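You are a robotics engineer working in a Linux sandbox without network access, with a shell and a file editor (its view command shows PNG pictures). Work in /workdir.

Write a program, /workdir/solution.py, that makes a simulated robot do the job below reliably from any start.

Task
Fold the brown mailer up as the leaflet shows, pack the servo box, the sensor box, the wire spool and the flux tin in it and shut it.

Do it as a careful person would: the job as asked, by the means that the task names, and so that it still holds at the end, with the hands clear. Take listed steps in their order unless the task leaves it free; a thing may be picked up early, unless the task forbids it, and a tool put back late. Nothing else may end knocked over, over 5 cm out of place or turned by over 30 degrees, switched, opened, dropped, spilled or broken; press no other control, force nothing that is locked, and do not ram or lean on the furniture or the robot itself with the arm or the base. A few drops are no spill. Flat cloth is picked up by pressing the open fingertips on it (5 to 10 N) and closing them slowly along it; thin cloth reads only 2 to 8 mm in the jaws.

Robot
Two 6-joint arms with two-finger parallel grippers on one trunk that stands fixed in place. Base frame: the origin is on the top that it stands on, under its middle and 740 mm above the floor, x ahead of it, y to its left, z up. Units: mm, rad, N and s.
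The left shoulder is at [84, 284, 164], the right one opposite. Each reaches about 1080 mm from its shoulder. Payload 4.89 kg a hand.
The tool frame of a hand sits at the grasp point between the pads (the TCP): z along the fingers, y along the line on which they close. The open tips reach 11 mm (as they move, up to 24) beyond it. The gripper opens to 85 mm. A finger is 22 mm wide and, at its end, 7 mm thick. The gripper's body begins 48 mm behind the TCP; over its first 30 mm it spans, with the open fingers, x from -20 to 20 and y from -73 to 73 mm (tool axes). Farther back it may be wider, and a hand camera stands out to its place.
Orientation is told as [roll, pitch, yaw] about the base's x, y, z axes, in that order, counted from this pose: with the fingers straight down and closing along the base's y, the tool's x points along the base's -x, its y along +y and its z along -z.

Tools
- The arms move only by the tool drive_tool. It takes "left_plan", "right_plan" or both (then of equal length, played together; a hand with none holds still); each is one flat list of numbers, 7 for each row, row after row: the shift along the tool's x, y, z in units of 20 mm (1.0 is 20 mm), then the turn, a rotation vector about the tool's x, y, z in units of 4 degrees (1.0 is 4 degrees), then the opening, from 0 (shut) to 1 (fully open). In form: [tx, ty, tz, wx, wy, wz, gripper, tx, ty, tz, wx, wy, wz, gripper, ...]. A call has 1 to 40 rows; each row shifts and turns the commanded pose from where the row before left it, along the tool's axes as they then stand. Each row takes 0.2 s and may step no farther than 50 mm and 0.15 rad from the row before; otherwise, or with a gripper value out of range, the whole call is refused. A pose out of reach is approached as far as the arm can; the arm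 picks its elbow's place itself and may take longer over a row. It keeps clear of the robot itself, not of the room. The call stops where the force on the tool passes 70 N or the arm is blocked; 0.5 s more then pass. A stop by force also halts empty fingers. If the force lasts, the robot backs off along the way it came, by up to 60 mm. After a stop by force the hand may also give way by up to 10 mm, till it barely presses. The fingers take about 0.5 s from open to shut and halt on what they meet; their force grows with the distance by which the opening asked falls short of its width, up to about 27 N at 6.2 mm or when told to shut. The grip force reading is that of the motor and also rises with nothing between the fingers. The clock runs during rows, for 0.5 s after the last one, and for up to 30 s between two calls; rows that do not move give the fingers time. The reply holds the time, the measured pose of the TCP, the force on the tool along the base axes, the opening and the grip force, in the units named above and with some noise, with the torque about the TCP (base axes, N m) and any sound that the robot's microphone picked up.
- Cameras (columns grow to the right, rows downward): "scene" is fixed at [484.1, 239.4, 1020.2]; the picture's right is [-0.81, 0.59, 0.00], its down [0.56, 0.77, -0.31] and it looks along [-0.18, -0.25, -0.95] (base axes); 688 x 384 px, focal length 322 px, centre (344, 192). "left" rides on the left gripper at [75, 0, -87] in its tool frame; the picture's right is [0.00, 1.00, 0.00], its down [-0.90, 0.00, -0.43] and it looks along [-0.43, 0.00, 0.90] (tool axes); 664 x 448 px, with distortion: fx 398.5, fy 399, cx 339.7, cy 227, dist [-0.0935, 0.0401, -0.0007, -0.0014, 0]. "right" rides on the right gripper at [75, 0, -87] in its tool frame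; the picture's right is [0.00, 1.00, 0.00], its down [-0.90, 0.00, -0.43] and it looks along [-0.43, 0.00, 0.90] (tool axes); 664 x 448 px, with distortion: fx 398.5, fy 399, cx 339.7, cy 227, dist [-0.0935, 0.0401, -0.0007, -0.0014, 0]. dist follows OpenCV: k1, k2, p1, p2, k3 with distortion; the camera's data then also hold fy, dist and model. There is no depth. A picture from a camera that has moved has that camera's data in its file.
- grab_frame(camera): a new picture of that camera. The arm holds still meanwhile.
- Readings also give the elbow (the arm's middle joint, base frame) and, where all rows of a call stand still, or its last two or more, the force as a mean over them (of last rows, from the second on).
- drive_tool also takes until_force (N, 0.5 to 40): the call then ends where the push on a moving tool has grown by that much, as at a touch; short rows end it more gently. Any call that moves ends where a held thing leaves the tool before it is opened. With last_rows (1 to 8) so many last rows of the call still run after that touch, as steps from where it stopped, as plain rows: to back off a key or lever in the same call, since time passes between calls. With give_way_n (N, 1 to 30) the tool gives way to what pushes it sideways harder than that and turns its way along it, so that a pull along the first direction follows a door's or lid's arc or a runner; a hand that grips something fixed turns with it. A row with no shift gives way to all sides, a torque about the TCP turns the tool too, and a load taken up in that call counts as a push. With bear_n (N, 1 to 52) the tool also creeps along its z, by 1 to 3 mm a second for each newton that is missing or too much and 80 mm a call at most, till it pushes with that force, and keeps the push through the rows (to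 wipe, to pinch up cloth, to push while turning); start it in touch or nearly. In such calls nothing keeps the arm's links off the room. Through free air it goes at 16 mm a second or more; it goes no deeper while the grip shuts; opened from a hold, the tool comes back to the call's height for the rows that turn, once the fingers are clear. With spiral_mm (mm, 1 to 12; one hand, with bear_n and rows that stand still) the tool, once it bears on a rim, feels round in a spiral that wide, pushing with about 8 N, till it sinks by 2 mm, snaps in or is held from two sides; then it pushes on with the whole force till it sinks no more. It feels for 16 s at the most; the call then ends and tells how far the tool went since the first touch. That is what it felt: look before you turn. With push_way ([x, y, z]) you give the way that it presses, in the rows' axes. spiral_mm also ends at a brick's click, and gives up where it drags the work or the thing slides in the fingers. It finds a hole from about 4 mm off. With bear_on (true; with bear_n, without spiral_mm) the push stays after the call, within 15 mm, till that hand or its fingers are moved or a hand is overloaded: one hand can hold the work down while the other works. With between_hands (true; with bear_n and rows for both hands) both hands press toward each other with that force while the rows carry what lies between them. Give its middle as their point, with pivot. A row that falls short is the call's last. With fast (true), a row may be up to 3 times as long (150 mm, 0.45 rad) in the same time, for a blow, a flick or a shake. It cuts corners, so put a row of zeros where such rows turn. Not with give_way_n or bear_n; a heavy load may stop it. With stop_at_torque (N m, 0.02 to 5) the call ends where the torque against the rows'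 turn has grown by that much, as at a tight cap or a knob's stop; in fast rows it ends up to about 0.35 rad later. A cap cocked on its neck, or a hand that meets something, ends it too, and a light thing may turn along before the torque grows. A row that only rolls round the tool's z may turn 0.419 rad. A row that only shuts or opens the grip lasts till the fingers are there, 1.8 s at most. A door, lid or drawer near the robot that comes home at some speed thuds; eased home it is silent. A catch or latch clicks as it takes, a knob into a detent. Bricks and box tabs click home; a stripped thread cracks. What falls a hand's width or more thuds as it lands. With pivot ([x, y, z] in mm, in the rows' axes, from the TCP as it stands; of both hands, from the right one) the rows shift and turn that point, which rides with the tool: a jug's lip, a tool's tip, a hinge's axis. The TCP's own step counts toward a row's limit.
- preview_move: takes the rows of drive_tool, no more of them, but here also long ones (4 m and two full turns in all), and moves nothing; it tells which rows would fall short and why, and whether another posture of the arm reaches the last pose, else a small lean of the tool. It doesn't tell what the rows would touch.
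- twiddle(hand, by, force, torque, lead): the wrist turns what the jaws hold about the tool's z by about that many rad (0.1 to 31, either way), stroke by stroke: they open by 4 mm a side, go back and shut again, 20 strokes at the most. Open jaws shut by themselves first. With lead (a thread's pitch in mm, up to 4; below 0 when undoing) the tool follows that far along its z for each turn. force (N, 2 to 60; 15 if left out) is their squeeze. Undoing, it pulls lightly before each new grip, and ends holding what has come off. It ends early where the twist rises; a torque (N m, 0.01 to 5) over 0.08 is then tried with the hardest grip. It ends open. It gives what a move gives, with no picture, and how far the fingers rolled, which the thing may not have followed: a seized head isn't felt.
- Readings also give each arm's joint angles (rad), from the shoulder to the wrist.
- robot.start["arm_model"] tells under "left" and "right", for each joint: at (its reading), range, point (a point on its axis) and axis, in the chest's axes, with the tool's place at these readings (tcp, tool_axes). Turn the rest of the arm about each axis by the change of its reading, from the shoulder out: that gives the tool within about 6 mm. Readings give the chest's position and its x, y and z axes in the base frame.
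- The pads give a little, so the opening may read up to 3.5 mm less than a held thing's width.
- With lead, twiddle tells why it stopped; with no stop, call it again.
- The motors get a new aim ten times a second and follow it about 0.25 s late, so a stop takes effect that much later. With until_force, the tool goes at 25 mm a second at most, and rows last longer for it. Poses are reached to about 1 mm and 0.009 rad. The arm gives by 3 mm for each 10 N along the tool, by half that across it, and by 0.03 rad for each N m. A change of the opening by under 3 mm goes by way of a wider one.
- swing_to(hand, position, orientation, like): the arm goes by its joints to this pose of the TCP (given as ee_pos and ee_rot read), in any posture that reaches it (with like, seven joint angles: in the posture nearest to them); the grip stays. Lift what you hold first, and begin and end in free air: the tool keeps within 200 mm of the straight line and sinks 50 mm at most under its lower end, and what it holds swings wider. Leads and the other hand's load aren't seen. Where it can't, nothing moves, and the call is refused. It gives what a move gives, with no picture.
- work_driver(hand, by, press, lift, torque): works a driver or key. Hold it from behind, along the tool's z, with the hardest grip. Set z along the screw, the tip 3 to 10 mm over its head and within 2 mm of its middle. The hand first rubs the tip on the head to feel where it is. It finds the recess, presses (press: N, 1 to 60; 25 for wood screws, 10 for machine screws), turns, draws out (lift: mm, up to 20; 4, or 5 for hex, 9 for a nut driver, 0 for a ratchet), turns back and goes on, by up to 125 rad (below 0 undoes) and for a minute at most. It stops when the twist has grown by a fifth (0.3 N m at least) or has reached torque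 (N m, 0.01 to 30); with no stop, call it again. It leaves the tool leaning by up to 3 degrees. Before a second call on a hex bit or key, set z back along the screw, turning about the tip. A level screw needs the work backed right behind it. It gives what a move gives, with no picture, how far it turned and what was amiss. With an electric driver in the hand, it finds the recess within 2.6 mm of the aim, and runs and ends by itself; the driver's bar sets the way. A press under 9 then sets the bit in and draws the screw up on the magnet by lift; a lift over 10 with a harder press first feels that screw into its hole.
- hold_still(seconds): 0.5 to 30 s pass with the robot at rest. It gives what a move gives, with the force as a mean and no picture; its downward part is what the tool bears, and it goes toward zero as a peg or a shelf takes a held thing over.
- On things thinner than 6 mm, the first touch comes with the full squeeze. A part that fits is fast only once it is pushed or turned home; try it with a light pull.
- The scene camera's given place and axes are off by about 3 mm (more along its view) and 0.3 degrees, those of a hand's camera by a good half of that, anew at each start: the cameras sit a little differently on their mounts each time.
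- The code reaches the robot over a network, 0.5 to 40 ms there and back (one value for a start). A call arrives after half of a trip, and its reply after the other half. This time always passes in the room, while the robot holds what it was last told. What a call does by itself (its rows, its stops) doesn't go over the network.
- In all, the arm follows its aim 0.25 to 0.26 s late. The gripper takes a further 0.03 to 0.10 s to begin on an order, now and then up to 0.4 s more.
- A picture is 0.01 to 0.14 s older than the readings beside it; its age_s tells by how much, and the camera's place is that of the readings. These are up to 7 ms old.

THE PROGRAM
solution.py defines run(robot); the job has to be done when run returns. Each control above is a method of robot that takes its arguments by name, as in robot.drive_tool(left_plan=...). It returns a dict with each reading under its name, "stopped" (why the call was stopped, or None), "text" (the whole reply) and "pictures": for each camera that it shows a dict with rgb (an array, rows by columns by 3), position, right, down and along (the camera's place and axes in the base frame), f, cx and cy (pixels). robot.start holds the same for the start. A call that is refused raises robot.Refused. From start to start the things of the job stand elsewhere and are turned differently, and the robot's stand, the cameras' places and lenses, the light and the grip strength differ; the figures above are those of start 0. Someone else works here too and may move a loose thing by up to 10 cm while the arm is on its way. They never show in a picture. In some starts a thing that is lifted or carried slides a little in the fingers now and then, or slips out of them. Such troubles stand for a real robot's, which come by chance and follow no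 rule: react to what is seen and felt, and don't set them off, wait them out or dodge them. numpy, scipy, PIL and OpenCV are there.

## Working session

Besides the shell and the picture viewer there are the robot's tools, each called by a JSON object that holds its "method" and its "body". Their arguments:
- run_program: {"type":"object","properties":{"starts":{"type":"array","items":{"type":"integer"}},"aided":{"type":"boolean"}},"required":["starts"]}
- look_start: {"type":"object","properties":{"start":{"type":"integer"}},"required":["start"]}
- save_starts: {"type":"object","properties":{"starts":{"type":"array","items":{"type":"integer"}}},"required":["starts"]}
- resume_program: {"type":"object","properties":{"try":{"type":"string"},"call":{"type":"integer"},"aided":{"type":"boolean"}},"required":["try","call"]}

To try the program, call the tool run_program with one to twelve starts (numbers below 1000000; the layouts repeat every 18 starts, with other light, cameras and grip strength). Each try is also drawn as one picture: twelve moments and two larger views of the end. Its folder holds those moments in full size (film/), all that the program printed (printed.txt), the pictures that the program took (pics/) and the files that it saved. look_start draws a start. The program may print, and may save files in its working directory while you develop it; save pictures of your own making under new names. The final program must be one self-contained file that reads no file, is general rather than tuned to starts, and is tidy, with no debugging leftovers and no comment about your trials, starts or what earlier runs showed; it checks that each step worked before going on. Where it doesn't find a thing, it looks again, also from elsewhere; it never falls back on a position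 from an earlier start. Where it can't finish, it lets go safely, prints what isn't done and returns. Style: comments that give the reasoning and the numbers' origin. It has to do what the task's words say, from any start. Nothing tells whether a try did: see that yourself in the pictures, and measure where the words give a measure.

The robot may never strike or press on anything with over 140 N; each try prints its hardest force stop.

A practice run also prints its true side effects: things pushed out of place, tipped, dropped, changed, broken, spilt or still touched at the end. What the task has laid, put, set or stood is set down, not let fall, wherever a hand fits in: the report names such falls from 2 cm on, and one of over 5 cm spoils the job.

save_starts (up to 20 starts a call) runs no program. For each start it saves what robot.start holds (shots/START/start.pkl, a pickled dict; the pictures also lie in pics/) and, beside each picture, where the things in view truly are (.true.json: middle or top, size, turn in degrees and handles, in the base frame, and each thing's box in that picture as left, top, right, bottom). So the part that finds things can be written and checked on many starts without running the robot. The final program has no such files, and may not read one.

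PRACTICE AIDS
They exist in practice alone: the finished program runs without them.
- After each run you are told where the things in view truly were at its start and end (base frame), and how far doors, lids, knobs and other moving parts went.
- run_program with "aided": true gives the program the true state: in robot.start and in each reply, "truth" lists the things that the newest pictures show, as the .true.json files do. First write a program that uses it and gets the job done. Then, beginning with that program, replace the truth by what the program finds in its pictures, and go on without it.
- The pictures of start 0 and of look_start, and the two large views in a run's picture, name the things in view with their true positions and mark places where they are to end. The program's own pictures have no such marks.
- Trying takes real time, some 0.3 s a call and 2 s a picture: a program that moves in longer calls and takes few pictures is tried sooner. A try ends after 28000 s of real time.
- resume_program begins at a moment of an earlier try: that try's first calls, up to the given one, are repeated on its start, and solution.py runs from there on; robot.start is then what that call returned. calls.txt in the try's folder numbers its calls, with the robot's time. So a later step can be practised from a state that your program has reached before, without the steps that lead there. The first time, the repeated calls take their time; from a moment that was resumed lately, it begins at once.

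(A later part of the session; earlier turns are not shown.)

```bash
cd /workdir && cat src/74_work.py
```

```text
# ---------------------------------------------------------------------------- working
HOLD_FORCE, DRAG_FORCE = 37.0, 7.0
ENTRY_FORCE, JAM_FORCE = 8, 32  # a hand that comes in should meet nothing, and no crease takes more than 20 N
DRAG_SHARE, DRAG_STROKE = 0.75, 100.0  # the card follows the fingertips by only this share of their way
DRAG_GRIPS = [hold for hold in ON_FLOOR + ON_LID if hold.cost < 1.5 and abs(hold.p[3, 0] + 18 * hold.R[3, 0, 2]) < 5]
LEANS = (0, 15, -15, 30, -30, 45, -45)
Grasp = collections.namedtuple("Grasp", "merit hand grip opening")


class Worker(Lookout):
    """Carries moves out."""

    def __init__(self, robot):
        super().__init__(robot)
        self.rng = np.random.default_rng(2)
        self.grasp = None  # the last one with which a thing was taken
        self.barred = []  # places to which the mailer could not be slid from the present one

    def press(self, hand, way, newtons, farthest):
        """Go on that way, by so many mm at most, till the hand presses with this force."""
        arms = self.arms
        z = arms.aim[hand][1][:, 2]
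        give = 0.15 * (way + z * (z @ way))  # the arm gives 0.3 mm per N along the tool, half that across
        gone = 0.0
        while gone < farthest:
            missing = newtons + arms.force(hand) @ way
            if missing < 0.15 * newtons:
                return
            step = give * missing if missing < newtons - 3 else way * min(2.5, newtons * give @ way)
            arms.shift(hand, step, step=2, rest=2)
            gone += length(step)
        raise Trouble(f"the {hand} hand met nothing to press on")

    def take_hold(self, hand, hold, *keep_off, newtons=HOLD_FORCE):
        """The other arm first gets clear of the hold and of some more sets of balls."""
        if self.holding == (hand, hold):
            try:
                return self.park(OTHER[hand], *keep_off) if keep_off else None
            except Trouble:
                pass
        self.let_go()
        arms = self.arms
        self.clear_away(OTHER[hand], self.swept(hand, hold), *keep_off)
        self.travel(hand, *hold.poses(self.mailer, entering=True)[0], hold.opening)
        self.glance(hand)
        poses, (p, R) = hold.poses(self.mailer, entering=True), hold.poses(self.mailer)[3]
        arms.vet(hand, poses[1:] + [(p - (0 if hold.clamps else 0.3 * newtons) * EZ, R)])
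        arms.drive(hand, poses[1:3], step=25, rest=1)
        arms.drive(hand, poses[3:], step=5, rest=2)
        self.holding = hand, hold
        if not hold.clamps:
            return self.press(hand, -EZ, newtons, 22)
        arms.drive(hand, [], 0, rest=4)
        if not 1.0 < arms.width(hand) < 14:
            raise Trouble("the fingers missed the card")
        if hold.entry[0] is not hold.p:
            arms.drive(hand, hold.poses(self.mailer)[3:], step=2)
            self.press(hand, -EZ, 7, 6)
            self.set_back_wall(hand)

    def set_back_wall(self, hand):
        """The hand that has a back ear in its jaws turns the wall till the pictures show it at BACK_HELD."""
        for _ in range(3):
            self.mailer = self.mailer.folded({"back": BACK_HELD})
            lid = self.mailer.folds["lid"]
            self.look(limits={"back": (78, 97), "lid": (lid - 8, lid + 8)}, keenness=0.6)
            lack = BACK_HELD - self.mailer.folds["back"]
            if abs(lack) < 1.7:
                return
            self.arms.drive(hand, [self.mailer.to_base(*with_back_wall(*self.in_mailer(hand), lack))], step=2, rest=2)
        self.mailer = self.mailer.folded({"back": BACK_HELD})

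    def let_go(self):
        if self.holding:
            hand, hold = self.holding
            way_out = self.swept(hand, hold)
            if ball_gap(*way_out, *self.arms.balls(OTHER[hand])).min() < HANDS_GAP + 6:
                with contextlib.suppress(Trouble):
                    self.park(OTHER[hand], way_out)
            poses, self.holding = hold.poses(self.mailer), None
            poses = [(p + (self.arms.aim[hand][0] - poses[3][0]) * [1, 1, 0], R) for p, R in poses]
            if hold.clamps:
                self.arms.drive(hand, [], hold.opening, rest=3)
            self.arms.drive(hand, poses[2:3], step=4)
            self.arms.drive(hand, poses[1::-1], step=30)

    def retreat(self):
        """After a step that went wrong, each hand leaves the card along its fingers, the holding one last."""
        arms, card = self.arms, list(self.mailer.slabs().values())
        for hand in HANDS:
            p, R = arms.aim[hand]
            if not (self.holding and self.holding[0] == hand) and min(slab_gap(card, *arms.balls(hand)), p[2] - 50) < 20:
                with contextlib.suppress(Trouble):
                    if not arms.opening[hand] and arms.width(hand) > 1 and arms.carrying != hand:
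                        arms.drive(hand, [], arms.width(hand) + 14, rest=3)
                    arms.drive(hand, [(p + 3 * EZ - 15 * R[:, 2], R)], step=4)
                    arms.drive(hand, [(p + 10 * EZ - 80 * R[:, 2], R)], step=15)
        with contextlib.suppress(Trouble):
            self.let_go()

    def in_mailer(self, hand):
        """A hand's aim in the mailer's frame."""
        p, R = self.arms.aim[hand]
        return self.mailer.from_base(p), self.mailer.axes.T @ R

    def slide(self, hand, grip, chain):
        """Slide the mailer over the table through a chain of places, or drag it a stroke along that."""
        if not grip.clamps:
            self.let_go()  # fingers that press as hard as a hold does would jam on the table
            chain = chain[np.r_[0, np.cumsum(length(np.diff(chain[:, :2], axis=0)))] < DRAG_STROKE]
            chain = chain[0] + (chain - chain[0]) / DRAG_SHARE
            p, axes = placed(chain, grip.p[[1, 3]])
            chain = chain[:max(np.cumprod(self.room.pose_slack(hand, p, axes[:, None] @ grip.R[[1, 3]], grip.opening)[0].min(1) > -4).sum(), 2)]
        p, axes = placed(chain, grip.p)
        R, rims = axes @ grip.R[3], placed(chain, rim_points(self.mailer.folds))[0]
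        passed = self.room.pose_slack(hand, np.vstack([p[:, 3], p[-1]]), np.vstack([R, R[[-1] * 4]]), grip.opening)[2:]
        self.take_hold(hand, grip, passed, (rims, np.full(rims.shape[1], 10.0)), newtons=DRAG_FORCE)
        start, (held, held_axes) = self.mailer.place, self.in_mailer(hand)
        p, R = placed(chain, held[None])[0][:, 0], axes @ held_axes
        try:
            if grip.clamps:
                self.arms.drive(hand, zip(p + EZ, R), step=18)
                self.arms.drive(hand, [(p[-1], R[-1])], rest=1)
            else:
                self.arms.drive(hand, zip(p, R), step=2.5, rest=2)
        finally:  # the mailer has come along as far as the hand got
            p, R = self.arms.aim[hand]
            yaw = np.degrees(np.arctan2(*(R @ held_axes.T)[1::-1, 0]))
            place = np.r_[(p - turn(EZ, yaw) @ held)[:2], yaw]
            self.mailer = self.mailer.moved(*place if grip.clamps else start + DRAG_SHARE * (place - start) * [1, 1, 0])
        if not grip.clamps:
            self.let_go()
            self.look(place=12.0)

    def grips_to_slide(self):
        """The holds by which the mailer can be slid: first the plainest ones, then all."""
        folds = self.mailer.folds
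        if folds["front"] > 70:
            grips = ON_FRONT + [hold for s in SIDES if latched(folds, s) for hold in ON_DOUBLE_WALL[s]]
        else:
            grips = [grip for grip in DRAG_GRIPS if grip.p[3, 1] < LID_Y or folds["back"] < 5]
        grips = [grip for grip, slack in zip(grips, usable(grips, [folds])) if slack > 0]
        plain = [grip for grip in grips if self.holding and grip is self.holding[1]
                 or grip.cost < 0.7 and (abs(grip.p[3, 0]) < 40 or abs(grip.p[3, 1]) < 10)]
        return [some for some in (plain, grips) if some]

    def make_room(self, task, hands=HANDS, elsewhere=False):
        """Slide the mailer to where the hands are less cramped at a task, and from where they can get it
        away again. Returns whether there was such a place."""
        def merit_at(place):
            if any(length((place - other) * SWEEP) < 80 for other in self.barred + [self.mailer.place] * elsewhere):
                return -np.inf
            return (task.staff(self.room, self.mailer.moved(*place), None, hands) or [-np.inf])[0] + roominess(self.room, place)

        def merit_with_exit(place):
            merit = merit_at(place)
            if np.isfinite(merit) and grips[0].clamps:
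                p, R = self.mailer.moved(*place).to_base(np.array([g.p for g in grips]), np.array([g.R for g in grips]))
                merit += comfort(max(self.room.pose_slack(hand, p, R, 36.0, True)[0].min(1).max() for hand in HANDS) - 8)
            return merit

        for grips in self.grips_to_slide():
            found = Places(self.room, self.mailer, grips, self.holding).best(merit_with_exit, task.ideal - 3)
            if found and found[0] > merit_at(self.mailer.place) + 1:
                self.barred.append(found[3][-1])
                self.slide(*found[1:])
                self.barred.clear()
                return True
        return False

    def prepare(self, task):
        """Bring the hands into place for a task. Returns the working hand and its move."""
        staffing = task.staff(self.room, self.mailer, self.holding)
        if staffing is None:
            raise NoWay("the hands cannot get at the mailer")
        _, hand, move, hold = staffing
        if hold:
            self.take_hold(OTHER[hand], hold)
        else:
            self.let_go()
            self.clear_away(OTHER[hand], self.swept(hand, move))
        self.travel(hand, *move.poses(self.mailer)[0], move.openings[0])
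        self.glance(hand)
        self.arms.vet(hand, move.poses(self.mailer)[1:])
        return hand, move

    def pick(self, hand, move):
        """Start a flat flap by the friction of the fingertips on its rim."""
        arms, mailer = self.arms, self.mailer
        poses = move.poses(mailer)
        (above, R), out = poses[1], mailer.axes @ move.out
        for newtons in move.newtons + np.array([0, 1, 2]):
            arms.drive(hand, poses[1:2], step=25, rest=2)
            # The tips have to bear lightly on the table to meet a rim that is only 3 mm high.
            arms.shift(hand, -EZ * (7.0 + arms.pose(hand)[0][2] - above[2]), step=3, rest=2)
            arms.shift(hand, 0.3 * max(arms.force(hand)[2] - 1.5, 0) * EZ - 6 * out, step=3, rest=2)
            self.press(hand, -out, newtons, 16)
            start = arms.aim[hand][0] * [1, 1, 0] + EZ * (above[2] - 6)
            start, radius = start - out, move.radius - 0.3 * newtons
            angles = np.radians(np.r_[0:6:1.5, 6:move.angle:3, move.angle])
            arms.drive(hand, [(start + radius * ((np.cos(a) - 1) * out + np.sin(a) * EZ), R) for a in angles], rest=15)
            lifted = length(arms.force(hand)) > 1.8
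            arms.drive(hand, poses[3:], step=12)
            if lifted:
                return
        raise Trouble("the flap keeps slipping off the fingertips")

    def push(self, hand, move, dwell=0.0, tilt=0):
        """Push a flap over, hold it there while the crease takes its set, and ease it back. A side flap
        that lies flat is first laid on the fingertips by tilting the mailer."""
        poses = move.poses(self.mailer)
        self.arms.guarded(hand, poses[1:2], ENTRY_FORCE, step=25)
        if tilt:
            holder = self.holding[0]
            level = self.arms.aim[holder]
            self.arms.drive(holder, [self.mailer.to_base(*tilted(*self.in_mailer(holder), tilt))], step=3)
            self.arms.drive(hand, poses[2:3], step=8)
            self.arms.drive(holder, [level], step=3)
        self.arms.guarded(hand, poses[2:move.peak + 1], JAM_FORCE, step=8, rest=1)
        self.arms.wait(dwell)
        self.arms.drive(hand, poses[move.peak + 1:-1], step=12)
        self.arms.drive(hand, poses[-1:], step=30)

    def roll(self, hand, move):
        """Roll a side flap in, squeeze it against the outer wall till its tabs drop into their slots, and press it home.
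        Returns whether they were heard to click."""
        arms, poses = self.arms, move.poses(self.mailer)
        clicks = arms.clicks
        arms.guarded(hand, poses[1:2], ENTRY_FORCE, step=25)
        for opening, keys in itertools.groupby(range(2, move.peak + 1), lambda k: move.openings[k]):
            arms.drive(hand, [poses[k] for k in keys], opening, step=7, rest=1)
        arms.wait(3)
        (first, R), (last, _), rubbed, above, top, away = poses[-6:]
        astride = move.openings[-6]
        arms.drive(hand, [(first, R)], astride, step=5, rest=2)
        # The hand follows the closing fingers, so that the outer one stays on its wall.
        for asked in [*np.arange(astride - 7, 0, -7), 0, 0]:
            width = max(asked, arms.width(hand) - 7, 10)
            arms.drive(hand, [(last + (first - last) * (width - 11) / (astride - 11), R)], asked, rest=2)
        arms.drive(hand, [rubbed], step=2, rest=2)
        if arms.clicks == clicks:
            arms.shift(hand, -4 * EZ, step=2, rest=2)
        # Easing off slowly gives the tabs time to drop.
        for asked in (7, 10.2, ASTRIDE):
            arms.drive(hand, [], asked, rest=3)
        arms.drive(hand, [above], step=20)
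        arms.drive(hand, [top], 0, step=4, rest=2)
        arms.shift(hand, -14 * EZ, step=2, rest=2, until_force=25)
        arms.wait(2)
        arms.drive(hand, [above], step=5)
        arms.drive(hand, [away], step=25)
        return arms.clicks > clicks

    def bend(self, hand, move, dwell):
        """Grip a flap, turn it, and let it go where it comes to rest."""
        arms, poses = self.arms, move.poses(self.mailer)
        arms.drive(hand, poses[1:3], step=20, rest=1)
        arms.drive(hand, [], 0, rest=4)
        arms.drive(hand, poses[3:move.peak + 1], step=6)
        arms.wait(dwell)
        arms.drive(hand, poses[move.peak + 1:-2], step=6)
        arms.drive(hand, [], move.openings[-1], rest=3)
        arms.drive(hand, poses[-2:], step=20)

    def tuck_in(self, hand, move):
        """Swing the lid over, feel the tuck flap in behind the front wall, and press the lid down."""
        arms, poses = self.arms, move.poses(self.mailer)
        arms.guarded(hand, poses[1:2], ENTRY_FORCE, step=25)
        arms.drive(hand, poses[2:-6], step=6, rest=1)
        for deeper in (0, 3, 6):
            entry = [(p + deeper * self.mailer.axes @ [0, 0.85, -0.5], R) for p, R in poses[-7:-4]]
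            arms.drive(hand, entry[:1], step=3, rest=1)
            if not arms.drive(hand, entry[1:], step=3, rest=1, until_force=10):
                break
        arms.drive(hand, poses[-4:-3], step=4, rest=1)
        self._press_lid(hand, poses[-3:-1], poses[-1])

    def try_lid(self, hand, move):
        """Feel whether the lid is right down, which the pictures show poorly. One that is not is pressed."""
        above, near, probe, home = move.poses(self.mailer)
        self.arms.drive(hand, [near], step=20, rest=1)
        proud = self.arms.drive(hand, [probe], step=2, rest=2, until_force=2.5)
        if proud:
            self._press_lid(hand, [home], above)
        else:
            self.arms.drive(hand, [above], step=25)
        return not proud

    def _press_lid(self, hand, poses, away):
        arms = self.arms
        arms.drive(hand, poses + [(poses[-1][0] - 8 * EZ, poses[-1][1])], step=3, rest=2, until_force=18)
        self.press(hand, -EZ, 12, 12)
        arms.wait(12)
        arms.shift(hand, 8 * EZ, step=1.5)
        arms.drive(hand, [away], step=20)

    def best_grasp(self, thing, grips, hands=HANDS):
        """The best Grasp among some grips, or None."""
        near = [other.slab() for other in self.things if other.name != thing.name and other.place is not None]
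        near += [slab for slab in self.mailer.slabs().values() if slab.corners()[:, 2].max() > CARD]
        room, options = copy.copy(self.room), []
        room.things = [self.leaflet]
        for hand, width, spare in itertools.product(hands, {grip[2] for grip in grips}, (20, 9)):
            some = [grip for grip in grips if grip[2] == width]
            p, R = (np.array(part)[:, None] for part in zip(*[thing.gripped(*grip) for grip in some]))
            slack, q, balls, radii = room.pose_slack(hand, p - np.array([0, 30, 65, 100])[:, None] * R[..., 2], R.repeat(4, 1), width + spare)
            merits = (comfort(slack.min(1) + 2) + comfort(3 * (slab_gap(near, balls, radii).min(1) + 3)) + spare / 10
                      - length((q[:, -1] - self.arms.joints(hand)) * JOINT_SWEEP) / 600)
            options += [Grasp(merit - abs(grip[1]) / 15, hand, grip, width + spare) for merit, grip in zip(merits, some) if np.isfinite(merit)]
        return max(options, default=None)

    def pick_up(self, thing, grips, hand):
        """The thing is sought once more from just above it."""
        arms = self.arms
        for _ in range(3):
            grasp, was = self.best_grasp(thing, grips, [hand]), thing.place
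            if grasp is None:
                raise Surprise(f"the {thing.name} is out of this hand's reach")
            p, R = thing.gripped(*grasp.grip)
            self.clear_away(OTHER[hand], self.room.pose_slack(hand, p - np.outer([0, 100], R[:, 2]), np.array([R, R]), grasp.opening)[2:])
            self.travel(hand, p - 100 * R[:, 2], R, grasp.opening)
            # A thing that was missed at a place and then found there after all is only washed out by glare.
            if not self.note_things(self.view(hand), [thing]) and length(thing.missed_at - was[:2]) > 6:
                thing.missed_at = was[:2]
                raise Surprise(f"the {thing.name} does not show where it was")
            if length((thing.place - was)[:2]) < 8 and abs(thing.place[2] - was[2]) < 10:
                break
        p, R = thing.gripped(*grasp.grip)
        arms.drive(hand, [(p - 35 * R[:, 2], R)], step=25)
        if arms.drive(hand, [(p, R)], step=5, rest=1, until_force=8):
            raise Surprise(f"a finger came down on the {thing.name}")
        arms.drive(hand, [], 0, rest=4)
        self.grasp, arms.carrying = grasp, hand
        self.check_load(thing)
        arms.drive(hand, [(p + 10 * EZ, R)], step=5)
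        arms.drive(hand, [(p + 10 * EZ - 60 * R[:, 2], R)], step=20)

    def set_down(self, thing):
        """Set the thing that a hand carries down at its place on the board or the table."""
        arms, (_, hand, grip, opening) = self.arms, self.grasp
        p, R = thing.gripped(*grip)
        self.travel(hand, p + 10 * EZ - 75 * R[:, 2], R, 0)
        self.check_load(thing)
        arms.drive(hand, [(p + 28 * EZ, R)], step=15)
        arms.drive(hand, [(p - 8 * EZ, R)], step=3, until_force=3)
        if arms.pose(hand)[0][2] > p[2] + 12:
            arms.shift(hand, 60 * EZ, step=15)
            raise Surprise(f"something is in the way of the {thing.name}")
        arms.carrying = None
        arms.drive(hand, [], opening, rest=3)
        arms.drive(hand, [(p - 100 * R[:, 2], R)], step=15, rest=2)

    def unload(self):
        """Set a carried thing down on whatever lies under it."""
        arms, hand = self.arms, self.arms.carrying
        if hand:
            arms.shift(hand, -EZ * (arms.aim[hand][0][2] - 15), step=5, until_force=3)
            arms.carrying = None
            arms.drive(hand, [], self.grasp.opening, rest=3)
            arms.shift(hand, 80 * EZ, step=15)

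    def bring_out(self, thing):
        """A thing close to an arm's foot or to a wall can only be taken by a leaning hand. It is
        moved to a free spot nearby, from which it can be taken upright."""
        self.note_things(self.view_points(thing.slab().origin + ring(120, 0, 8), (380, 460)), [other for other in self.things if not other.packed])
        for other in self.things:
            if other.place is None:
                self.search(other)
        grasp, best = self.best_grasp(thing, thing.grips(LEANS)), (-np.inf, None)
        if grasp is None:
            raise NoWay(f"no hand gets at the {thing.name}")
        about = [other.slab() for other in self.things if other is not thing and other.place is not None]
        about += list(self.mailer.slabs().values())
        for shift in self.rng.normal(size=(400, 3)) * [1, 1, 0.6] * np.linspace(60, 220, 400)[:, None]:
            moved = copy.copy(thing)
            moved.place = thing.place + shift
            middle = moved.place * [1, 1, 0]
            around = middle + ring(LOAD_RADIUS[0], 0, 8)
            feet = {self.support(point) for point in around}
            if feet in ({0.0}, {BOARD_TOP}) and slab_gap(about, middle[None] + 10 * EZ, LOAD_RADIUS) > 8 and self.room.on_table(around).min() > 20:
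                moved.foot = feet.pop()
                grasps = self.best_grasp(moved, [grasp.grip], [grasp.hand]), self.best_grasp(moved, thing.grips())
                if all(grasps):
                    best = max(best, (sum(g.merit for g in grasps) - length(shift) / 100, moved), key=lambda spot: spot[0])
            if best[0] > -1:
                break
        if best[1] is None:
            raise Trouble(f"there is no free spot for the {thing.name}")
        self.pick_up(thing, [grasp.grip], grasp.hand)
        self.set_down(best[1])
        thing.place, thing.foot = best[1].place, best[1].foot
        self.note_things(self.view(grasp.hand), [thing])

    def check_load(self, thing):
        if abs(self.arms.width(self.grasp.hand) - self.grasp.grip[2]) > 4:
            self.arms.carrying = None
            raise Surprise(f"the {thing.name} is not in the fingers")

    def stow(self, hand, move, thing):
        """Lower a thing till it stands on the floor, and let go of it."""
        arms = self.arms
        while True:
            self.travel(hand, *move.poses(self.mailer)[0], 0)
            self.check_load(thing)
            try:
                view = self.glance(hand)
                break
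            except Surprise:
                self.look(place=8.0)
        slid = thing.slide_in(view, *arms.pose(hand))
        poses = [(p - slid * R[:, 0], R) for p, R in move.poses(self.mailer)]
        arms.drive(hand, poses[1:2], step=20)
        if not arms.drive(hand, poses[2:3], step=5, until_force=4):
            arms.shift(hand, -12 * EZ, step=2, until_force=3)
        if arms.pose(hand)[0][2] > poses[3][0][2] + 12:
            raise Surprise(f"something is in the way of the {thing.name}")
        arms.carrying = None
        arms.drive(hand, [], move.opening, rest=3)
        thing.place, thing.foot = self.spot_for(thing), CARD
        arms.shift(hand, 10 * EZ, step=5)
        arms.drive(hand, poses[:1], step=20, rest=2)
        if not self.note_things(self.view(hand), [thing]):
            with contextlib.suppress(Trouble):  # it was felt to stand on the floor, so it is there unless it shows elsewhere
                self.search(thing)
```

```bash
cd /workdir && ls runs/054_start71 runs/054_start71/pics | head -30; cat dev/rp.py | head -80; cat dev/dry.sh; wc dev/*.py | tail -50
```

```text
runs/054_start71:
calls.txt
film
film.png
log.txt
pics
printed.txt
recs.pkl
rows.txt
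solution.py

runs/054_start71/pics:
000_left.json
000_left.png
000_right.json
000_right.png
000_scene.json
000_scene.png
004_right.json
004_right.png
006_right.json
006_right.png
009_right.json
009_right.png
010_scene.json
010_scene.png
014_right.json
014_right.png
017_right.json
017_right.png
import os; os.environ['OMP_NUM_THREADS']=os.environ['OPENBLAS_NUM_THREADS']='1'
import glob,pickle,json,sys,time
for _f in sorted(glob.glob('/workdir/src/*.py')): exec(compile(open(_f).read(),_f,'exec'))
np.set_printoptions(precision=1,suppress=True,linewidth=220)
SHORT={k:(k if isinstance(k,str) else ''.join(w[0] for w in k[0].split())+'+-'[k[1]<0]) for k in PANELS}
@functools.lru_cache(20)
def recs(d):
    R=pickle.load(open('/workdir/runs/%s/recs.pkl'%d,'rb')); fs=sorted((f[:-4] for f in glob.glob('/workdir/runs/%s/pics/*.png'%d) if '/000_' not in f),key=lambda f:int(f.split('/')[-1].split('_')[0]))
    V=[r for k,r in R if k=='view' and r['call']]
    for r,f in zip(V,fs): assert f.endswith(r['camera']),(f,r['call']); r['file']=f
    return R
def pic(d,r):
    f=r.get('file','/workdir/runs/%s/pics/000_%s'%(d,r['camera']))
    p=json.load(open(f+'.json')); p['rgb']=cv2.imread(f+'.png')[...,::-1]; return p
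def view(d,r,mask=True):
    p=pic(d,r); v=View(p,r['balls'].astype(float),r['radii'].astype(float),r['camera']).corrected(r['mount']); rgb=np.ascontiguousarray(p['rgb'])
    if 'dist' in p: rgb=cv2.undistort(rgb,np.array([[v.focal[0],0,v.centre[0]],[0,v.focal[1],v.centre[1]],[0,0,1]]),np.array(p['dist'],float))
    v.rgb=rgb; v.rec=r
    if mask and r['leaflet'] is not None: v=v.without(r['leaflet']).without(r['board'])
    return v
def overlay(v,states,cols=((0,255,0),(255,0,0),(0,0,255)),mode='rgb',text=''):
    im=v.rgb.copy() if mode=='rgb' else np.dstack([(255*v.brown).astype(np.uint8)]*3)
    im=(im*(0.55+0.45*v.free[...,None])).astype(np.uint8)
    for s,c in zip(states,cols):
        if s is None: continue
        for sl in mailer_of(s).slabs().values():
            cs=sl.corners()
            if ((cs-v.eye)@v.axes[2]).min()>1: cv2.polylines(im,[np.round(16*v.project(cs).clip(-3000,3000)).astype(np.int32)],True,c,1,cv2.LINE_AA,4)
    cv2.putText(im,text,(5,18),0,0.6,(255,255,0),2)
    return cv2.resize(im,(664,448))
def sheet(ims,name,cols=3,scale=0.75):
    ims=[cv2.resize(i,None,fx=scale,fy=scale,interpolation=cv2.INTER_AREA) for i in ims]
    ims+= [ims[0]*0]*(-len(ims)%cols)
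    cv2.imwrite(name,np.vstack([np.hstack(ims[i:i+cols]) for i in range(0,len(ims),cols)])[...,::-1])
def judges(d): return [r for k,r in recs(d) if k=='judge']
def judge_at(d,call): return [j for j in judges(d) if j['views'][-1]['call']<=call][-1]
#!/bin/sh
cd /workdir; cat src/*.py > /tmp/dry_src.py
for k in "$@"; do echo $k; done | xargs -P2 -I{} sh -c 'OMP_NUM_THREADS=1 OPENBLAS_NUM_THREADS=1 timeout 500 python3 dev/dry2.py {} > /tmp/dry_{}.txt 2>&1'
for k in "$@"; do echo "== $k: slides $(grep -c slide /tmp/dry_$k.txt) troubles $(grep -c '^(' /tmp/dry_$k.txt) trees $(grep -c trees /tmp/dry_$k.txt) $(grep -h 'Not fin\|Error' /tmp/dry_$k.txt) $(tail -1 /tmp/dry_$k.txt)"; done
   19    55  1105 dev/chk1.py
   13    35   769 dev/chk2.py
   32   110  2275 dev/draw.py
   21    77  1133 dev/dry.py
   99   377  6197 dev/dry2.py
   19    34   888 dev/e1.py
   15    34   741 dev/e10.py
   24    41  1050 dev/e2.py
   27    48  1157 dev/e3.py
   30    73  1376 dev/e4.py
   24    63  1171 dev/e5.py
   17    40   822 dev/e6.py
   31    73  1624 dev/e7.py
   27    57  1372 dev/e8.py
   23    38  1075 dev/e9.py
   29   165  1793 dev/evfit.py
   25   247  2152 dev/f1.py
    8    29   472 dev/f2.py
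    7    25   500 dev/f3.py
   15    55   887 dev/f4.py
    9    36   587 dev/f5.py
   21    76  1294 dev/fake.py
   13    57   951 dev/frac.py
   18    53  1230 dev/g1.py
  118   582  8436 dev/h.py
   31    66  1581 dev/kin.py
   11    44   548 dev/moved.py
  109   738  6134 dev/p1.py
   34   208  1925 dev/p2.py
   11    90   828 dev/p3.py
   66   445  3845 dev/p4.py
   61   428  3579 dev/p5.py
   19    70  1090 dev/rolls.py
   36   148  2378 dev/rp.py
    4    20   314 dev/sub.py
   29   112  1552 dev/t1.py
    9    36   475 dev/t2.py
   14    75   888 dev/tucks.py
   17    35   935 dev/v1.py
   21    70  1037 dev/v2.py
   26    63  1373 dev/viz.py
   20    77  1789 dev/why.py
   83   376  6290 dev/x0.py
    7    17   308 dev/x1.py
   32    72  1303 dev/x2.py
   28    97  2055 dev/x20.py
   12    58  1262 dev/x21.py
   31   117  2401 dev/x22.py
   36   101  2207 dev/x3.py
 1595  6652 97264 total
```

View /workdir/runs/054_start71/film.png

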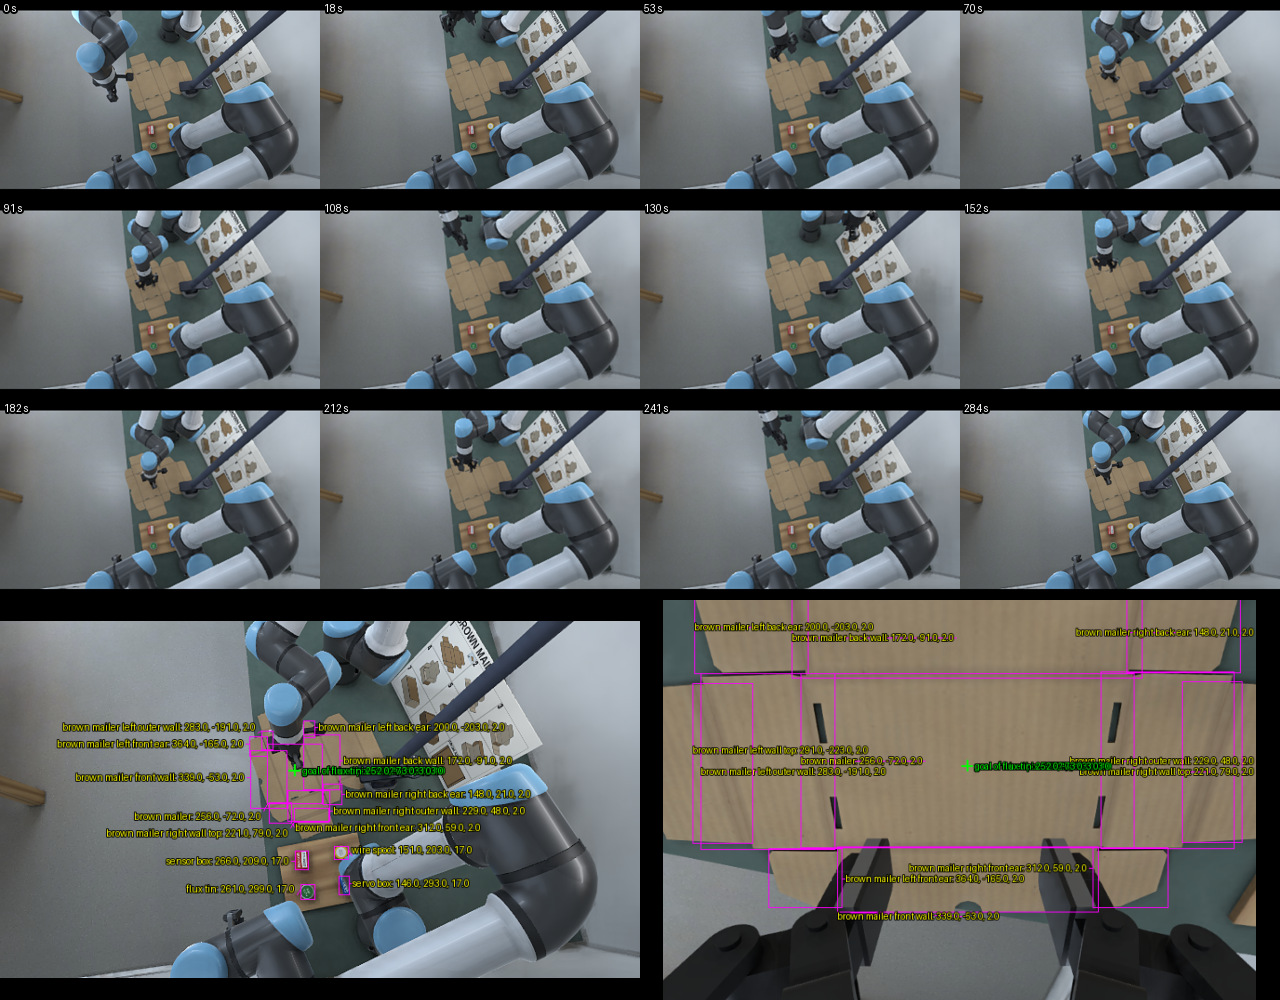

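```bash
cd /workdir && cat dev/h.py; cat dev/dry2.py dev/fake.py; head -c 1500 runs/054_start71/calls.txt; cat runs/054_start71/pics/000_left.json
```

```text
# ======== dev harness
import time, pickle, traceback, builtins, os, resource
np.set_printoptions(precision=1,suppress=True,linewidth=220)
TN={'front':'front wall','back':'back wall','lid':'lid','tuck':'tuck flap'}
for s_,w_ in ((1,'right'),(-1,'left')):
    for a_,b_ in (('front ear','front ear'),('back ear','back ear'),('wing','lid wing'),('outer','outer wall'),('top','wall top'),('inner','inner wall')): TN[a_,s_]=w_+' '+b_
SHORT={k:(k if isinstance(k,str) else ''.join(w[0] for w in k[0].split())+'+-'[k[1]<0]) for k in TN}
class Enough(BaseException): pass
class Spy:
    def __init__(s,robot):
        s.r=robot; s.start=robot.start; s.Refused=robot.Refused; s.T={}; s.seen=set(); s.note(robot.start); s.b=None; s.n=0; s.told={}; s.h='left'; s.t=robot.start['time']; s.f=open('rows.txt','w')
    def note(s,l):
        s.seen=set()
        for t in l.get('truth',[]): s.T[t['name']]=t; s.seen.add(t['name'])
        return l
    def folds(s): return ' '.join('%s=%d'%(SHORT[k],s.T['brown mailer '+n]['now']) for k,n in TN.items() if 'brown mailer '+n in s.T and s.told.get(k,0)!=round(s.T['brown mailer '+n]['now']) and not s.told.update({k:round(s.T['brown mailer '+n]['now'])}))
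    def __getattr__(s,name):
        f=getattr(s.r,name)
        def g(**k):
            if s.t>STOP_T: raise Enough()
            l=s.note(f(**k)); s.n+=1; s.t=l.get('time',s.t)
            if name=='preview_move' and 'fall short' in l['text']: print('    PREVIEW',l['text'][:400].replace('\n',' '))
            if name in('drive_tool','hold_still'):
                h=s.h='left' if 'left_plan' in k else 'right' if 'right_plan' in k else s.h; m=s.b.mailer or Mailer(0,0,0); t=s.T.get('brown mailer',{})
                F=np.array(l.get(h+'_mean force',l[h+'_force']))
                builtins.print(' #%d %s t%.0f'%(s.n,h[0],l['time']),m.from_base(np.array(l[h+'_ee_pos'])),'F',F@m.axes,'w%.1f'%l[h+'_gripper_width'],s.folds(),'H',np.array(l[OTHER[h]+'_force'])@m.axes,m.from_base(np.array(t.get('centre',[0,0,0])))[:2],'%.0f'%wrap(t.get('yaw',0)-m.yaw),t.get('tilt') or '',(l['stopped'] or '')[:110],[x for x in l['text'].split('\n') if 'lick' in x or 'hear' in x or 'thud' in x] or '',file=s.f,flush=True)
            return l
        return g
_run=run
def run(robot):
    global print
    f=open('log.txt','w'); spy=Spy(robot); recs=[]; t0=time.time()
    def print(*a):
        for o in (f,spy.f): builtins.print('[%d t%.0f]'%(spy.n,spy.t),*a,file=o,flush=True)
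    def true_mailer(b):
        t=spy.T.get('brown mailer')
        return t and Mailer(t['centre'][0],t['centre'][1],t['yaw'],{**b.mailer.folds,**{k:spy.T['brown mailer '+n]['now'] for k,n in TN.items() if 'brown mailer '+n in spy.seen}})
    def compare(b,tag,names=()):
        m=true_mailer(b)
        if not m: return print('   ',tag,b.mailer.place,' '.join('%s=%.0f'%(SHORT[k],b.mailer.folds[k]) for k in names))
        e=np.r_[m.from_base(b.mailer.origin)[:2],wrap(b.mailer.yaw-m.yaw)]; d={k:b.mailer.folds[k]-m.folds[k] for k in TN}
        fast=[k for k in held_fast(m.folds) if k in held_fast(b.mailer.folds)]
        bad=length(e[:2])>4 or abs(e[2])>2.5 or any(abs(d[k])>10 for k in TN if k not in fast)
        print('   ',tag,'err',e,' '.join('%s=%.0f(%+.0f)'%(SHORT[k],m.folds[k],d[k]) for k in TN if k in names or abs(d[k])>4 and k not in fast),'BAD' if bad else '')
        if bad and OVERRIDE: b.adopt(state_of(m))
    def wrap_method(cls,name):
        def deco(g):
            old=getattr(cls,name); setattr(cls,name,lambda *a,**k:g(old,*a,**k))
        return deco
    @wrap_method(Lookout,'__init__')
    def _(old,b,r): spy.b=b; b.mailer=None; old(b,r)
    @wrap_method(Lookout,'view')
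    def _(old,b,camera,picture=None):
        v=old(b,camera,picture); B=[b.arms.balls(h) for h in HANDS]
        v.rec=dict(call=0 if picture else spy.n,camera=camera,balls=np.vstack([B[0][0],B[1][0]]).astype('f4'),radii=np.r_[B[0][1],B[1][1]].astype('f4'),mount=b.mounts[camera].copy(),truth=[spy.T[n] for n in spy.seen],leaflet=b.leaflet and b.leaflet.corners(),board=b.board and b.board.corners(4),pose=b.arms.pose(camera) if camera!='scene' else None)
        recs.append(('view',v.rec)); return v
    @wrap_method(Lookout,'judge')
    def _(old,b,views,guesses,limits,spread):
        t=time.process_time(); fit=old(b,views,guesses,limits,spread); m=true_mailer(b)
        recs.append(('judge',dict(views=[v.rec for v in views],guesses=guesses,limits=limits,spread=spread,state=fit.state,truth=m and state_of(m))))
        print('      judge',[v.rec['call'] for v in views],views[-1].camera,'match %.2f stray %.2f'%(fit.match,stray_share(views,fit.state)),'sig',fit.sigma[:3],[round(float(fit.sigma[SLOT[n]]),1) for n in limits],'%.1fs'%(time.process_time()-t)); return fit
    @wrap_method(Lookout,'look')
    def _(old,b,outcomes=({},),limits=None,**k):
        try: old(b,outcomes,limits,**k)
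        except Trouble as e:
            print('    LOOK FAILED',e)
            if not OVERRIDE: raise
        compare(b,'look',list(limits or ()))
    @wrap_method(Lookout,'glance')
    def _(old,b,hand):
        was=b.mailer.place
        prior=state_of(b.mailer)
        try: return old(b,hand)
        finally:
            m=true_mailer(b); recs.append(('glance',dict(view=[r for k,r in recs if k=='view'][-1],prior=prior,truth=m and state_of(m))))
            compare(b,'glance %s moved %s'%(last_match[0],b.mailer.place-was))
    global borne_out
    last_match=['']; old_borne=borne_out
    def borne_out(views,fit,match): last_match[0]='m%.2f s%.2f'%(fit.match,stray_share(views,fit.state)); return old_borne(views,fit,match)
    @wrap_method(Lookout,'find_room')
    def _(old,b,views,margin):
        r=old(b,views,margin); T=spy.T; ax=lambda s:np.degrees(np.arctan2(s.axes[1,0],s.axes[0,0]))
        tr=lambda key:[(np.array(t['centre'][:2]),t['yaw']) for n,t in T.items() if key in n and 'centre' in t][:1]
        print('    room',r,'table',b.room.table.origin[:2],'%.0f'%ax(b.room.table),'leaflet',(b.leaflet.origin+96*heading(ax(b.leaflet)+90))[:2],'%.0f'%ax(b.leaflet),tr('leaflet'),'board',b.board.origin[:2],'%.0f'%ax(b.board),tr('board'),'blank',b.mailer.place); return r
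    @wrap_method(Lookout,'calibrate')
    def _(old,b):
        old(b); print('    mounts',*[np.round(b.mounts[h]*[1,1,1,10,10,10],1) for h in HANDS]); compare(b,'calibrated')
    @wrap_method(Lookout,'note_things')
    def _(old,b,view,things=None,enough=SEEN):
        found=old(b,view,things,enough); out=[]
        for t in things or b.things:
            T=spy.T.get(t.name)
            if t in found: out.append('%s %s'%(t.name[:4],'%s/%s'%(t.place,t.foot) if not T else np.r_[t.place[:2]-T['centre'][:2],0 if t.round else wrap(t.place[2]-T['yaw'],180),t.foot+t.height/2-T['centre'][2]]))
            elif things: out.append(t.name[:4]+' MISSED')
            if things and T and t.foot==CARD: out.append('in box at %s %.0f'%(true_mailer(b).from_base(np.array(T['centre'])),wrap(T['yaw']-b.mailer.yaw,180)))
        print('    things',view.rec['call'],view.camera,*out); return found
    @wrap_method(Thing,'slide_in')
    def _(old,t,view,p,R):
        r=old(t,view,p,R); T=spy.T.get(t.name); print('    slide_in',r,T and (np.array(T['centre'])-p)@R); return r
    @wrap_method(Lookout,'might_be')
    def _(old,b,a): n=spy.n; r=old(b,a); print('    might_be',r,'calls',spy.n-n); return r
    @wrap_method(Worker,'slide')
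    def _(old,b,h,g,c): print('  slide',h,'clamp' if g.clamps else 'drag',c[0],c[-1],len(c)); old(b,h,g,c)
    @wrap_method(Worker,'bring_out')
    def _(old,b,t): was=t.place; old(b,t); print('  brought out',was,t.place,b.grasp[1:])
    @wrap_method(Worker,'prepare')
    def _(old,b,task):
        h,m=old(b,task); o=b.holding and b.holding[1]
        print('  prepared',h,m.p[2],m.R[2][:,2]*100,'hold',o and (o.p[3],o.R[3][:,2]*100),'cpu %.0f real %.0f mem %d'%(time.process_time(),time.time()-t0,resource.getrusage(0).ru_maxrss/1e3)); return h,m
    @wrap_method(Job,'stand_clear')
    def _(old,b):
        old(b); spy.grab_frame(camera='scene'); print('FINAL',' '.join('%s=%d'%(SHORT[k],spy.T['brown mailer '+n]['now']) for k,n in TN.items() if 'brown mailer '+n in spy.T))
    try: (RUN or _run)(spy)
    except Enough: print('ENOUGH')
    except Exception: print('CRASH',traceback.format_exc())
    print('END cpu %.0f real %.0f'%(time.process_time(),time.time()-t0),os.getpid(),os.cpu_count())
    pickle.dump(recs,open('recs.pkl','wb'))
# kinematic dry run of the whole job: perception is stubbed with the expected outcome
import sys,time,os,pickle,json; sys.path[:0]=['/workdir','/workdir/dev']
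import numpy as np, types
S=types.ModuleType('solution'); sys.modules['solution']=S
exec(compile(''.join(open('/workdir/src/'+f).read() for f in sorted(os.listdir('/workdir/src'))),'/tmp/dry_src.py','exec'),S.__dict__)
x0=open('/workdir/dev/x0.py').read(); exec(x0[x0.index('def wall('):x0.index('class Spy')],S.__dict__)
import fake
np.set_printoptions(precision=1,suppress=True,linewidth=200)
start,seed=map(int,(sys.argv[1]+'.0').split('.')[:2]); rng=np.random.default_rng(seed*100+start); N=float(seed>0); robot=fake.Fake(S,start); T={t['name']:t for t in robot.start['truth']}; robot.l['text']=''; robot.start['text']=''
def hs(seconds): robot.l=dict(robot.l,time=robot.l['time']+seconds); return robot.l
robot.hold_still=hs; robot.preview_move=lambda **k:dict(text="")
L,W,J=S.Lookout,S.Worker,S.Job; t0=time.process_time(); pics=[0]
class V:
    def without(s,p): return s
def view(b,camera,picture=None):
    v=V(); v.camera=camera; pics[0]+=1
    if camera!='scene':
        p,R=b.arms.aim[camera]; v.eye=p+R@S.CAMERA_PLACE; v.axes=S.CAMERA_AXES@R.T; B=[b.arms.balls(h) for h in S.HANDS]; v.B=np.vstack([B[0][0],B[1][0],S.MAST_BALLS[:,:3]]),np.r_[B[0][1],B[1][1],S.MAST_BALLS[:,3]]
    return v
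L.view=view
def refined(views,state,expected,spread,reaches=0):
    I=np.diag(spread**-2.); r=S.Rims(state)
    for v in views:
        rays=S.unit(r.points-v.eye); I=I+r.promise(v.camera,v.eye,v.axes,(abs(rays@v.axes[:2].T)<(rays@v.axes[2])[:,None]*S.CAMERA_FIELD).all(1)&~S.hidden(v.eye,rays,*v.B))
    return S.Fit(state,I,S.sigmas(I),1.)
S.refined=refined
def judge(b,views,guesses,limits,spread):
    g=guesses[0].copy(); g[:3]+=N*rng.normal(size=3)*[1.2,1.2,.6]
    for n in list(limits)[:1]: g[S.SLOT[n]]+=N*rng.normal()*(1 if len(limits)==2 and 'lid' in limits and 'back' in limits else 2)
    if N and 'back' not in limits and 65<g[S.SLOT['back']]<82: g[S.SLOT['back']]=rng.uniform(70.5,80)
    if N and not b.holding and len(views)==1 and limits and rng.random()<.05:
        for _ in range(20):
            h=g.copy(); h[:3]+=np.r_[S.heading(rng.uniform(0,360))[:2]*rng.uniform(30,100),rng.uniform(-10,10)]; m=S.mailer_of(h)
            if b.room.card_slack(m.origin+S.rim_points(m.folds)@m.axes.T)>-5 and b.room.on_table(m.origin)>80 and min(S.slab_gap(list(m.slabs().values()),*b.arms.balls(k)) for k in S.HANDS)>10: print('   MOVED',h[:3]-g[:3]); g=h; break
    f=refined(views,g,0,spread)
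    if VERB: print('     view',len(views),views[-1].camera,f.sigma[:3],[round(f.sigma[S.SLOT[n]],1) for n in limits])
    return f
L.judge=judge; L.of_mailer=lambda b,v:v; S.fitted=lambda views,G,l,sp:refined(views,G[0]+np.r_[N*rng.normal(size=3)*[.8,.8,.4],np.zeros(len(G[0])-3)],0,sp); S.borne_out=lambda *a:True; VERB=len(sys.argv)>2
def find_room(b,views,margin):
    k=start%18; r=S.true_room(k)
    for sl in r.things+[r.table]: sl.__init__(sl.origin+N*rng.normal(size=3)*[4,4,0],sl.axes,sl.outline,sl.half)
    pass; b.leaflet=r.things[0]; bd=S.LAY[k][2]; b.board=S.Slab([*bd[:2],4],S.turn(S.EZ,bd[2]),S.centred(S.BOARD),4)
    tb=S.Slab(r.table.at(425,600),r.table.axes,S.centred(S.TABLE),0.); b.room=S.Room(tb,S.walls_by(tb,np.array(S.LAY[k][1]),np.array(bd)),[r.things[0].grown(margin),r.things[1].grown(margin/4)]); b.mailer=S.Mailer(*S.LAY[k][0]); return True
L.find_room=find_room
def note(b,view,things=None,enough=0):
    for i,t in enumerate(b.things):
        if t.place is None:
            t.place=np.r_[T[t.name]['centre'][:2],T[t.name]['yaw']] if t.name in T else np.r_[b.board.at(*[(50,60),(-50,60),(50,-60),(-50,-60)][i])[:2],0]
    return things or b.things
L.note_things=note; S.Thing.slide_in=lambda *a:0
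W.press=lambda *a,**k:None
S.Arms.force=lambda s,h:np.zeros(3)
want=[3.]; wd=S.Arms.width
S.Arms.width=lambda s,h:wd(s,h) or want[0]
bo=W.bring_out
def bring_out(b,t): was=t.place; bo(b,t); want[0]=3.; print("   brought out",was,t.place,b.grasp)
W.bring_out=bring_out
pk=J.pack
def pack(b,t):
    if N and rng.random()<.3:
        was=t.place.copy(),t.foot
        for _ in range(30):
            t.place=was[0]+np.r_[S.heading(rng.uniform(0,360))[:2]*rng.uniform(30,100),rng.uniform(-30,30)]; ar=t.place*[1,1,0]+S.ring(36,0,8); ft={b.support(p) for p in ar}
            if ft in({0.},{S.BOARD_TOP}) and S.slab_gap([o.slab() for o in b.things if o is not t]+list(b.mailer.slabs().values())+[b.leaflet],ar+10*S.EZ,0)>5 and np.hypot(t.place[0]-60,abs(t.place[1])-420)>120: t.foot=ft.pop(); print('   MOVED',t.name,t.place,t.foot); break
        else: t.place,t.foot=was
    pk(b,t); want[0]=3.; print('   t=%.0f cpu=%.0f'%(b.arms.reply['time'],time.process_time()-t0))
J.pack=pack
pu=W.pick_up
def pick_up(b,t,g,h):
    want[0]=g[0][2]
    try: pu(b,t,g,h)
    except S.Trouble: want[0]=3.; raise
so=W.stow
def stow(b,*a):
    try: so(b,*a)
    finally: want[0]=3.
W.stow=stow
W.pick_up=pick_up
def pick(b,h,m): b.arms.drive(h,m.poses(b.mailer)[1:],step=10)
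W.pick=pick
la=J.latch
def latch(b,h,m,s): la(b,h,m,s); b.clicked[s]=True
J.latch=latch
sl=W.slide
def slide(b,h,g,c):
    u=c.copy(); u[:,2]=np.unwrap(u[:,2],period=360); P=S.placed(np.linspace(u[:-1],u[1:],9).reshape(-1,3),S.rim_points(b.mailer.folds,8))[0]
    print('   slide',h,'clamp' if g.clamps else 'drag',c[0],c[-1],len(c),'GAP %.0f/%.0f'%(b.room.card_slack(P).min()+12,S.slab_gap([b.leaflet],P,0).min())); sl(b,h,g,c)
W.slide=slide
pr=W.prepare
def tl(b,h,m): b.arms.drive(h,m.poses(b.mailer)[1:2]); return True
W.try_lid=tl; L.might_be=lambda b,a:np.zeros(len(a),bool)
bt=S.Route.by_trees
def by_trees(r,tr):
    t=time.process_time(); p=bt(r,tr); print('      trees',r.hand,r.ends*57.3 if not p else '',r.end_slack,p and len(p),'%.1fs'%(time.process_time()-t)); return p
S.Route.by_trees=by_trees
def prepare(b,task):
    st=task.staff(b.room,b.mailer,b.holding); print('   t=%.0f cpu=%.0f'%(b.arms.reply['time'],time.process_time()-t0),st and '%.1f/%.1f %s'%(st[0],task.ideal,st[1]),end=' '); return pr(b,task)
W.prepare=prepare
S.run(robot); print('END t=%.0f cpu=%.0f pics=%d'%(robot.l['time'],time.process_time()-t0,pics[0]))
# kinematic stand-in for the robot: rows are followed exactly, no forces
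import pickle,json,numpy as np
class Fake:
    class Refused(Exception): pass
    def __init__(s,S,start):
        s.S=S; s.start=pickle.load(open(f'/workdir/shots/{start}/start.pkl','rb')); T=[]
        for c in ('scene','left','right'): T+=json.load(open(f'/workdir/shots/{start}/pics/000_{c}.true.json'))['things']
        s.start['truth']=T; s.l=dict(s.start); s.t=0
    def drive_tool(s,**k):
        S=s.S; l=dict(s.l)
        for h in ('left','right'):
            if h+'_plan' not in k: continue
            p=np.array(l[h+'_ee_pos'],float); R=S.Rotation.from_euler('xyz',l[h+'_ee_rot']).as_matrix()@S.TOOL_DOWN
            rows=np.reshape(k[h+'_plan'],(-1,7)); assert len(rows)<=40
            for r in rows:
                assert np.linalg.norm(r[:3])*20<=50 and np.radians(np.linalg.norm(r[3:6])*4)<=.15
                p=p+R@r[:3]*20; R=R@S.Rotation.from_rotvec(np.radians(r[3:6]*4)).as_matrix()
            l[h+'_ee_pos']=p; l[h+'_ee_rot']=S.Rotation.from_matrix(R@S.TOOL_DOWN).as_euler('xyz'); l[h+'_gripper_width']=rows[-1,6]*85
            l[h+'_joint angles']=np.insert(S.inverse_kinematics(h,p,R)[0],2,0)
        l['time']+=len(rows)*.2+.5; s.l=l; return l
    def grab_frame(s,camera): return s.start
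1 1.8 s drive_tool
2 6.6 s drive_tool
3 6.6 s grab_frame
4 9.4 s drive_tool
5 9.4 s grab_frame
6 17.4 s drive_tool
7 17.5 s grab_frame
8 17.5 s grab_frame
9 20.8 s drive_tool
10 45.2 s drive_tool
11 45.2 s grab_frame
12 52.5 s drive_tool
13 52.6 s grab_frame
14 56.5 s drive_tool
15 56.5 s grab_frame
16 59.1 s drive_tool
17 59.1 s grab_frame
18 59.2 s preview_move
19 60.9 s drive_tool
20 62.2 s drive_tool
21 64.2 s drive_tool
22 65.5 s drive_tool
23 68.9 s drive_tool
24 69.6 s drive_tool
25 70.7 s drive_tool
26 74.0 s drive_tool
27 74.1 s grab_frame
28 79.4 s drive_tool
29 79.4 s grab_frame
30 79.5 s preview_move
31 81.2 s drive_tool
32 82.5 s drive_tool
33 83.9 s drive_tool
34 85.8 s drive_tool
35 86.9 s drive_tool
36 90.6 s drive_tool
37 91.3 s drive_tool
38 92.5 s drive_tool
39 100.5 s drive_tool
40 107.8 s drive_tool
41 107.8 s grab_frame
42 111.1 s drive_tool
43 111.1 s grab_frame
44 111.2 s preview_move
45 112.9 s drive_tool
46 114.3 s drive_tool
47 115.6 s drive_tool
48 117.5 s drive_tool
49 119.4 s drive_tool
50 122.8 s drive_tool
51 123.5 s drive_tool
52 124.8 s drive_tool
53 126.9 s drive_tool
54 126.9 s grab_frame
55 129.9 s drive_tool
56 141.6 s drive_tool
57 148.6 s drive_tool
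58 148.6 s grab_frame
59 151.5 s drive_tool
60 151.5 s grab_frame
61 151.6 s preview_move
62 153.3 s drive_tool
63 154.7 s drive_tool
64 156.0 s drive_tool
65 157.9 s drive_tool
66 159.1 s drive_tool
67 162.4 s drive_tool
68 163.2 s drive_tool
69 164.5 s drive_tool
70 168.8 s drive_tool
71 1{"position": [327.7, 390.8, 332.5], "right": [-0.0008, 1.0, -0.0018], "down": [0.9031, 0.0015, 0.4296], "along": [0.4296, -0.0013, -0.9031], "f": 398.5, "cx": 339.7, "cy": 227.0, "fy": 399.0, "dist": [-0.0935, 0.0401, -0.0007, -0.0014, 0], "model": "radial", "age_s": 0.107}
```

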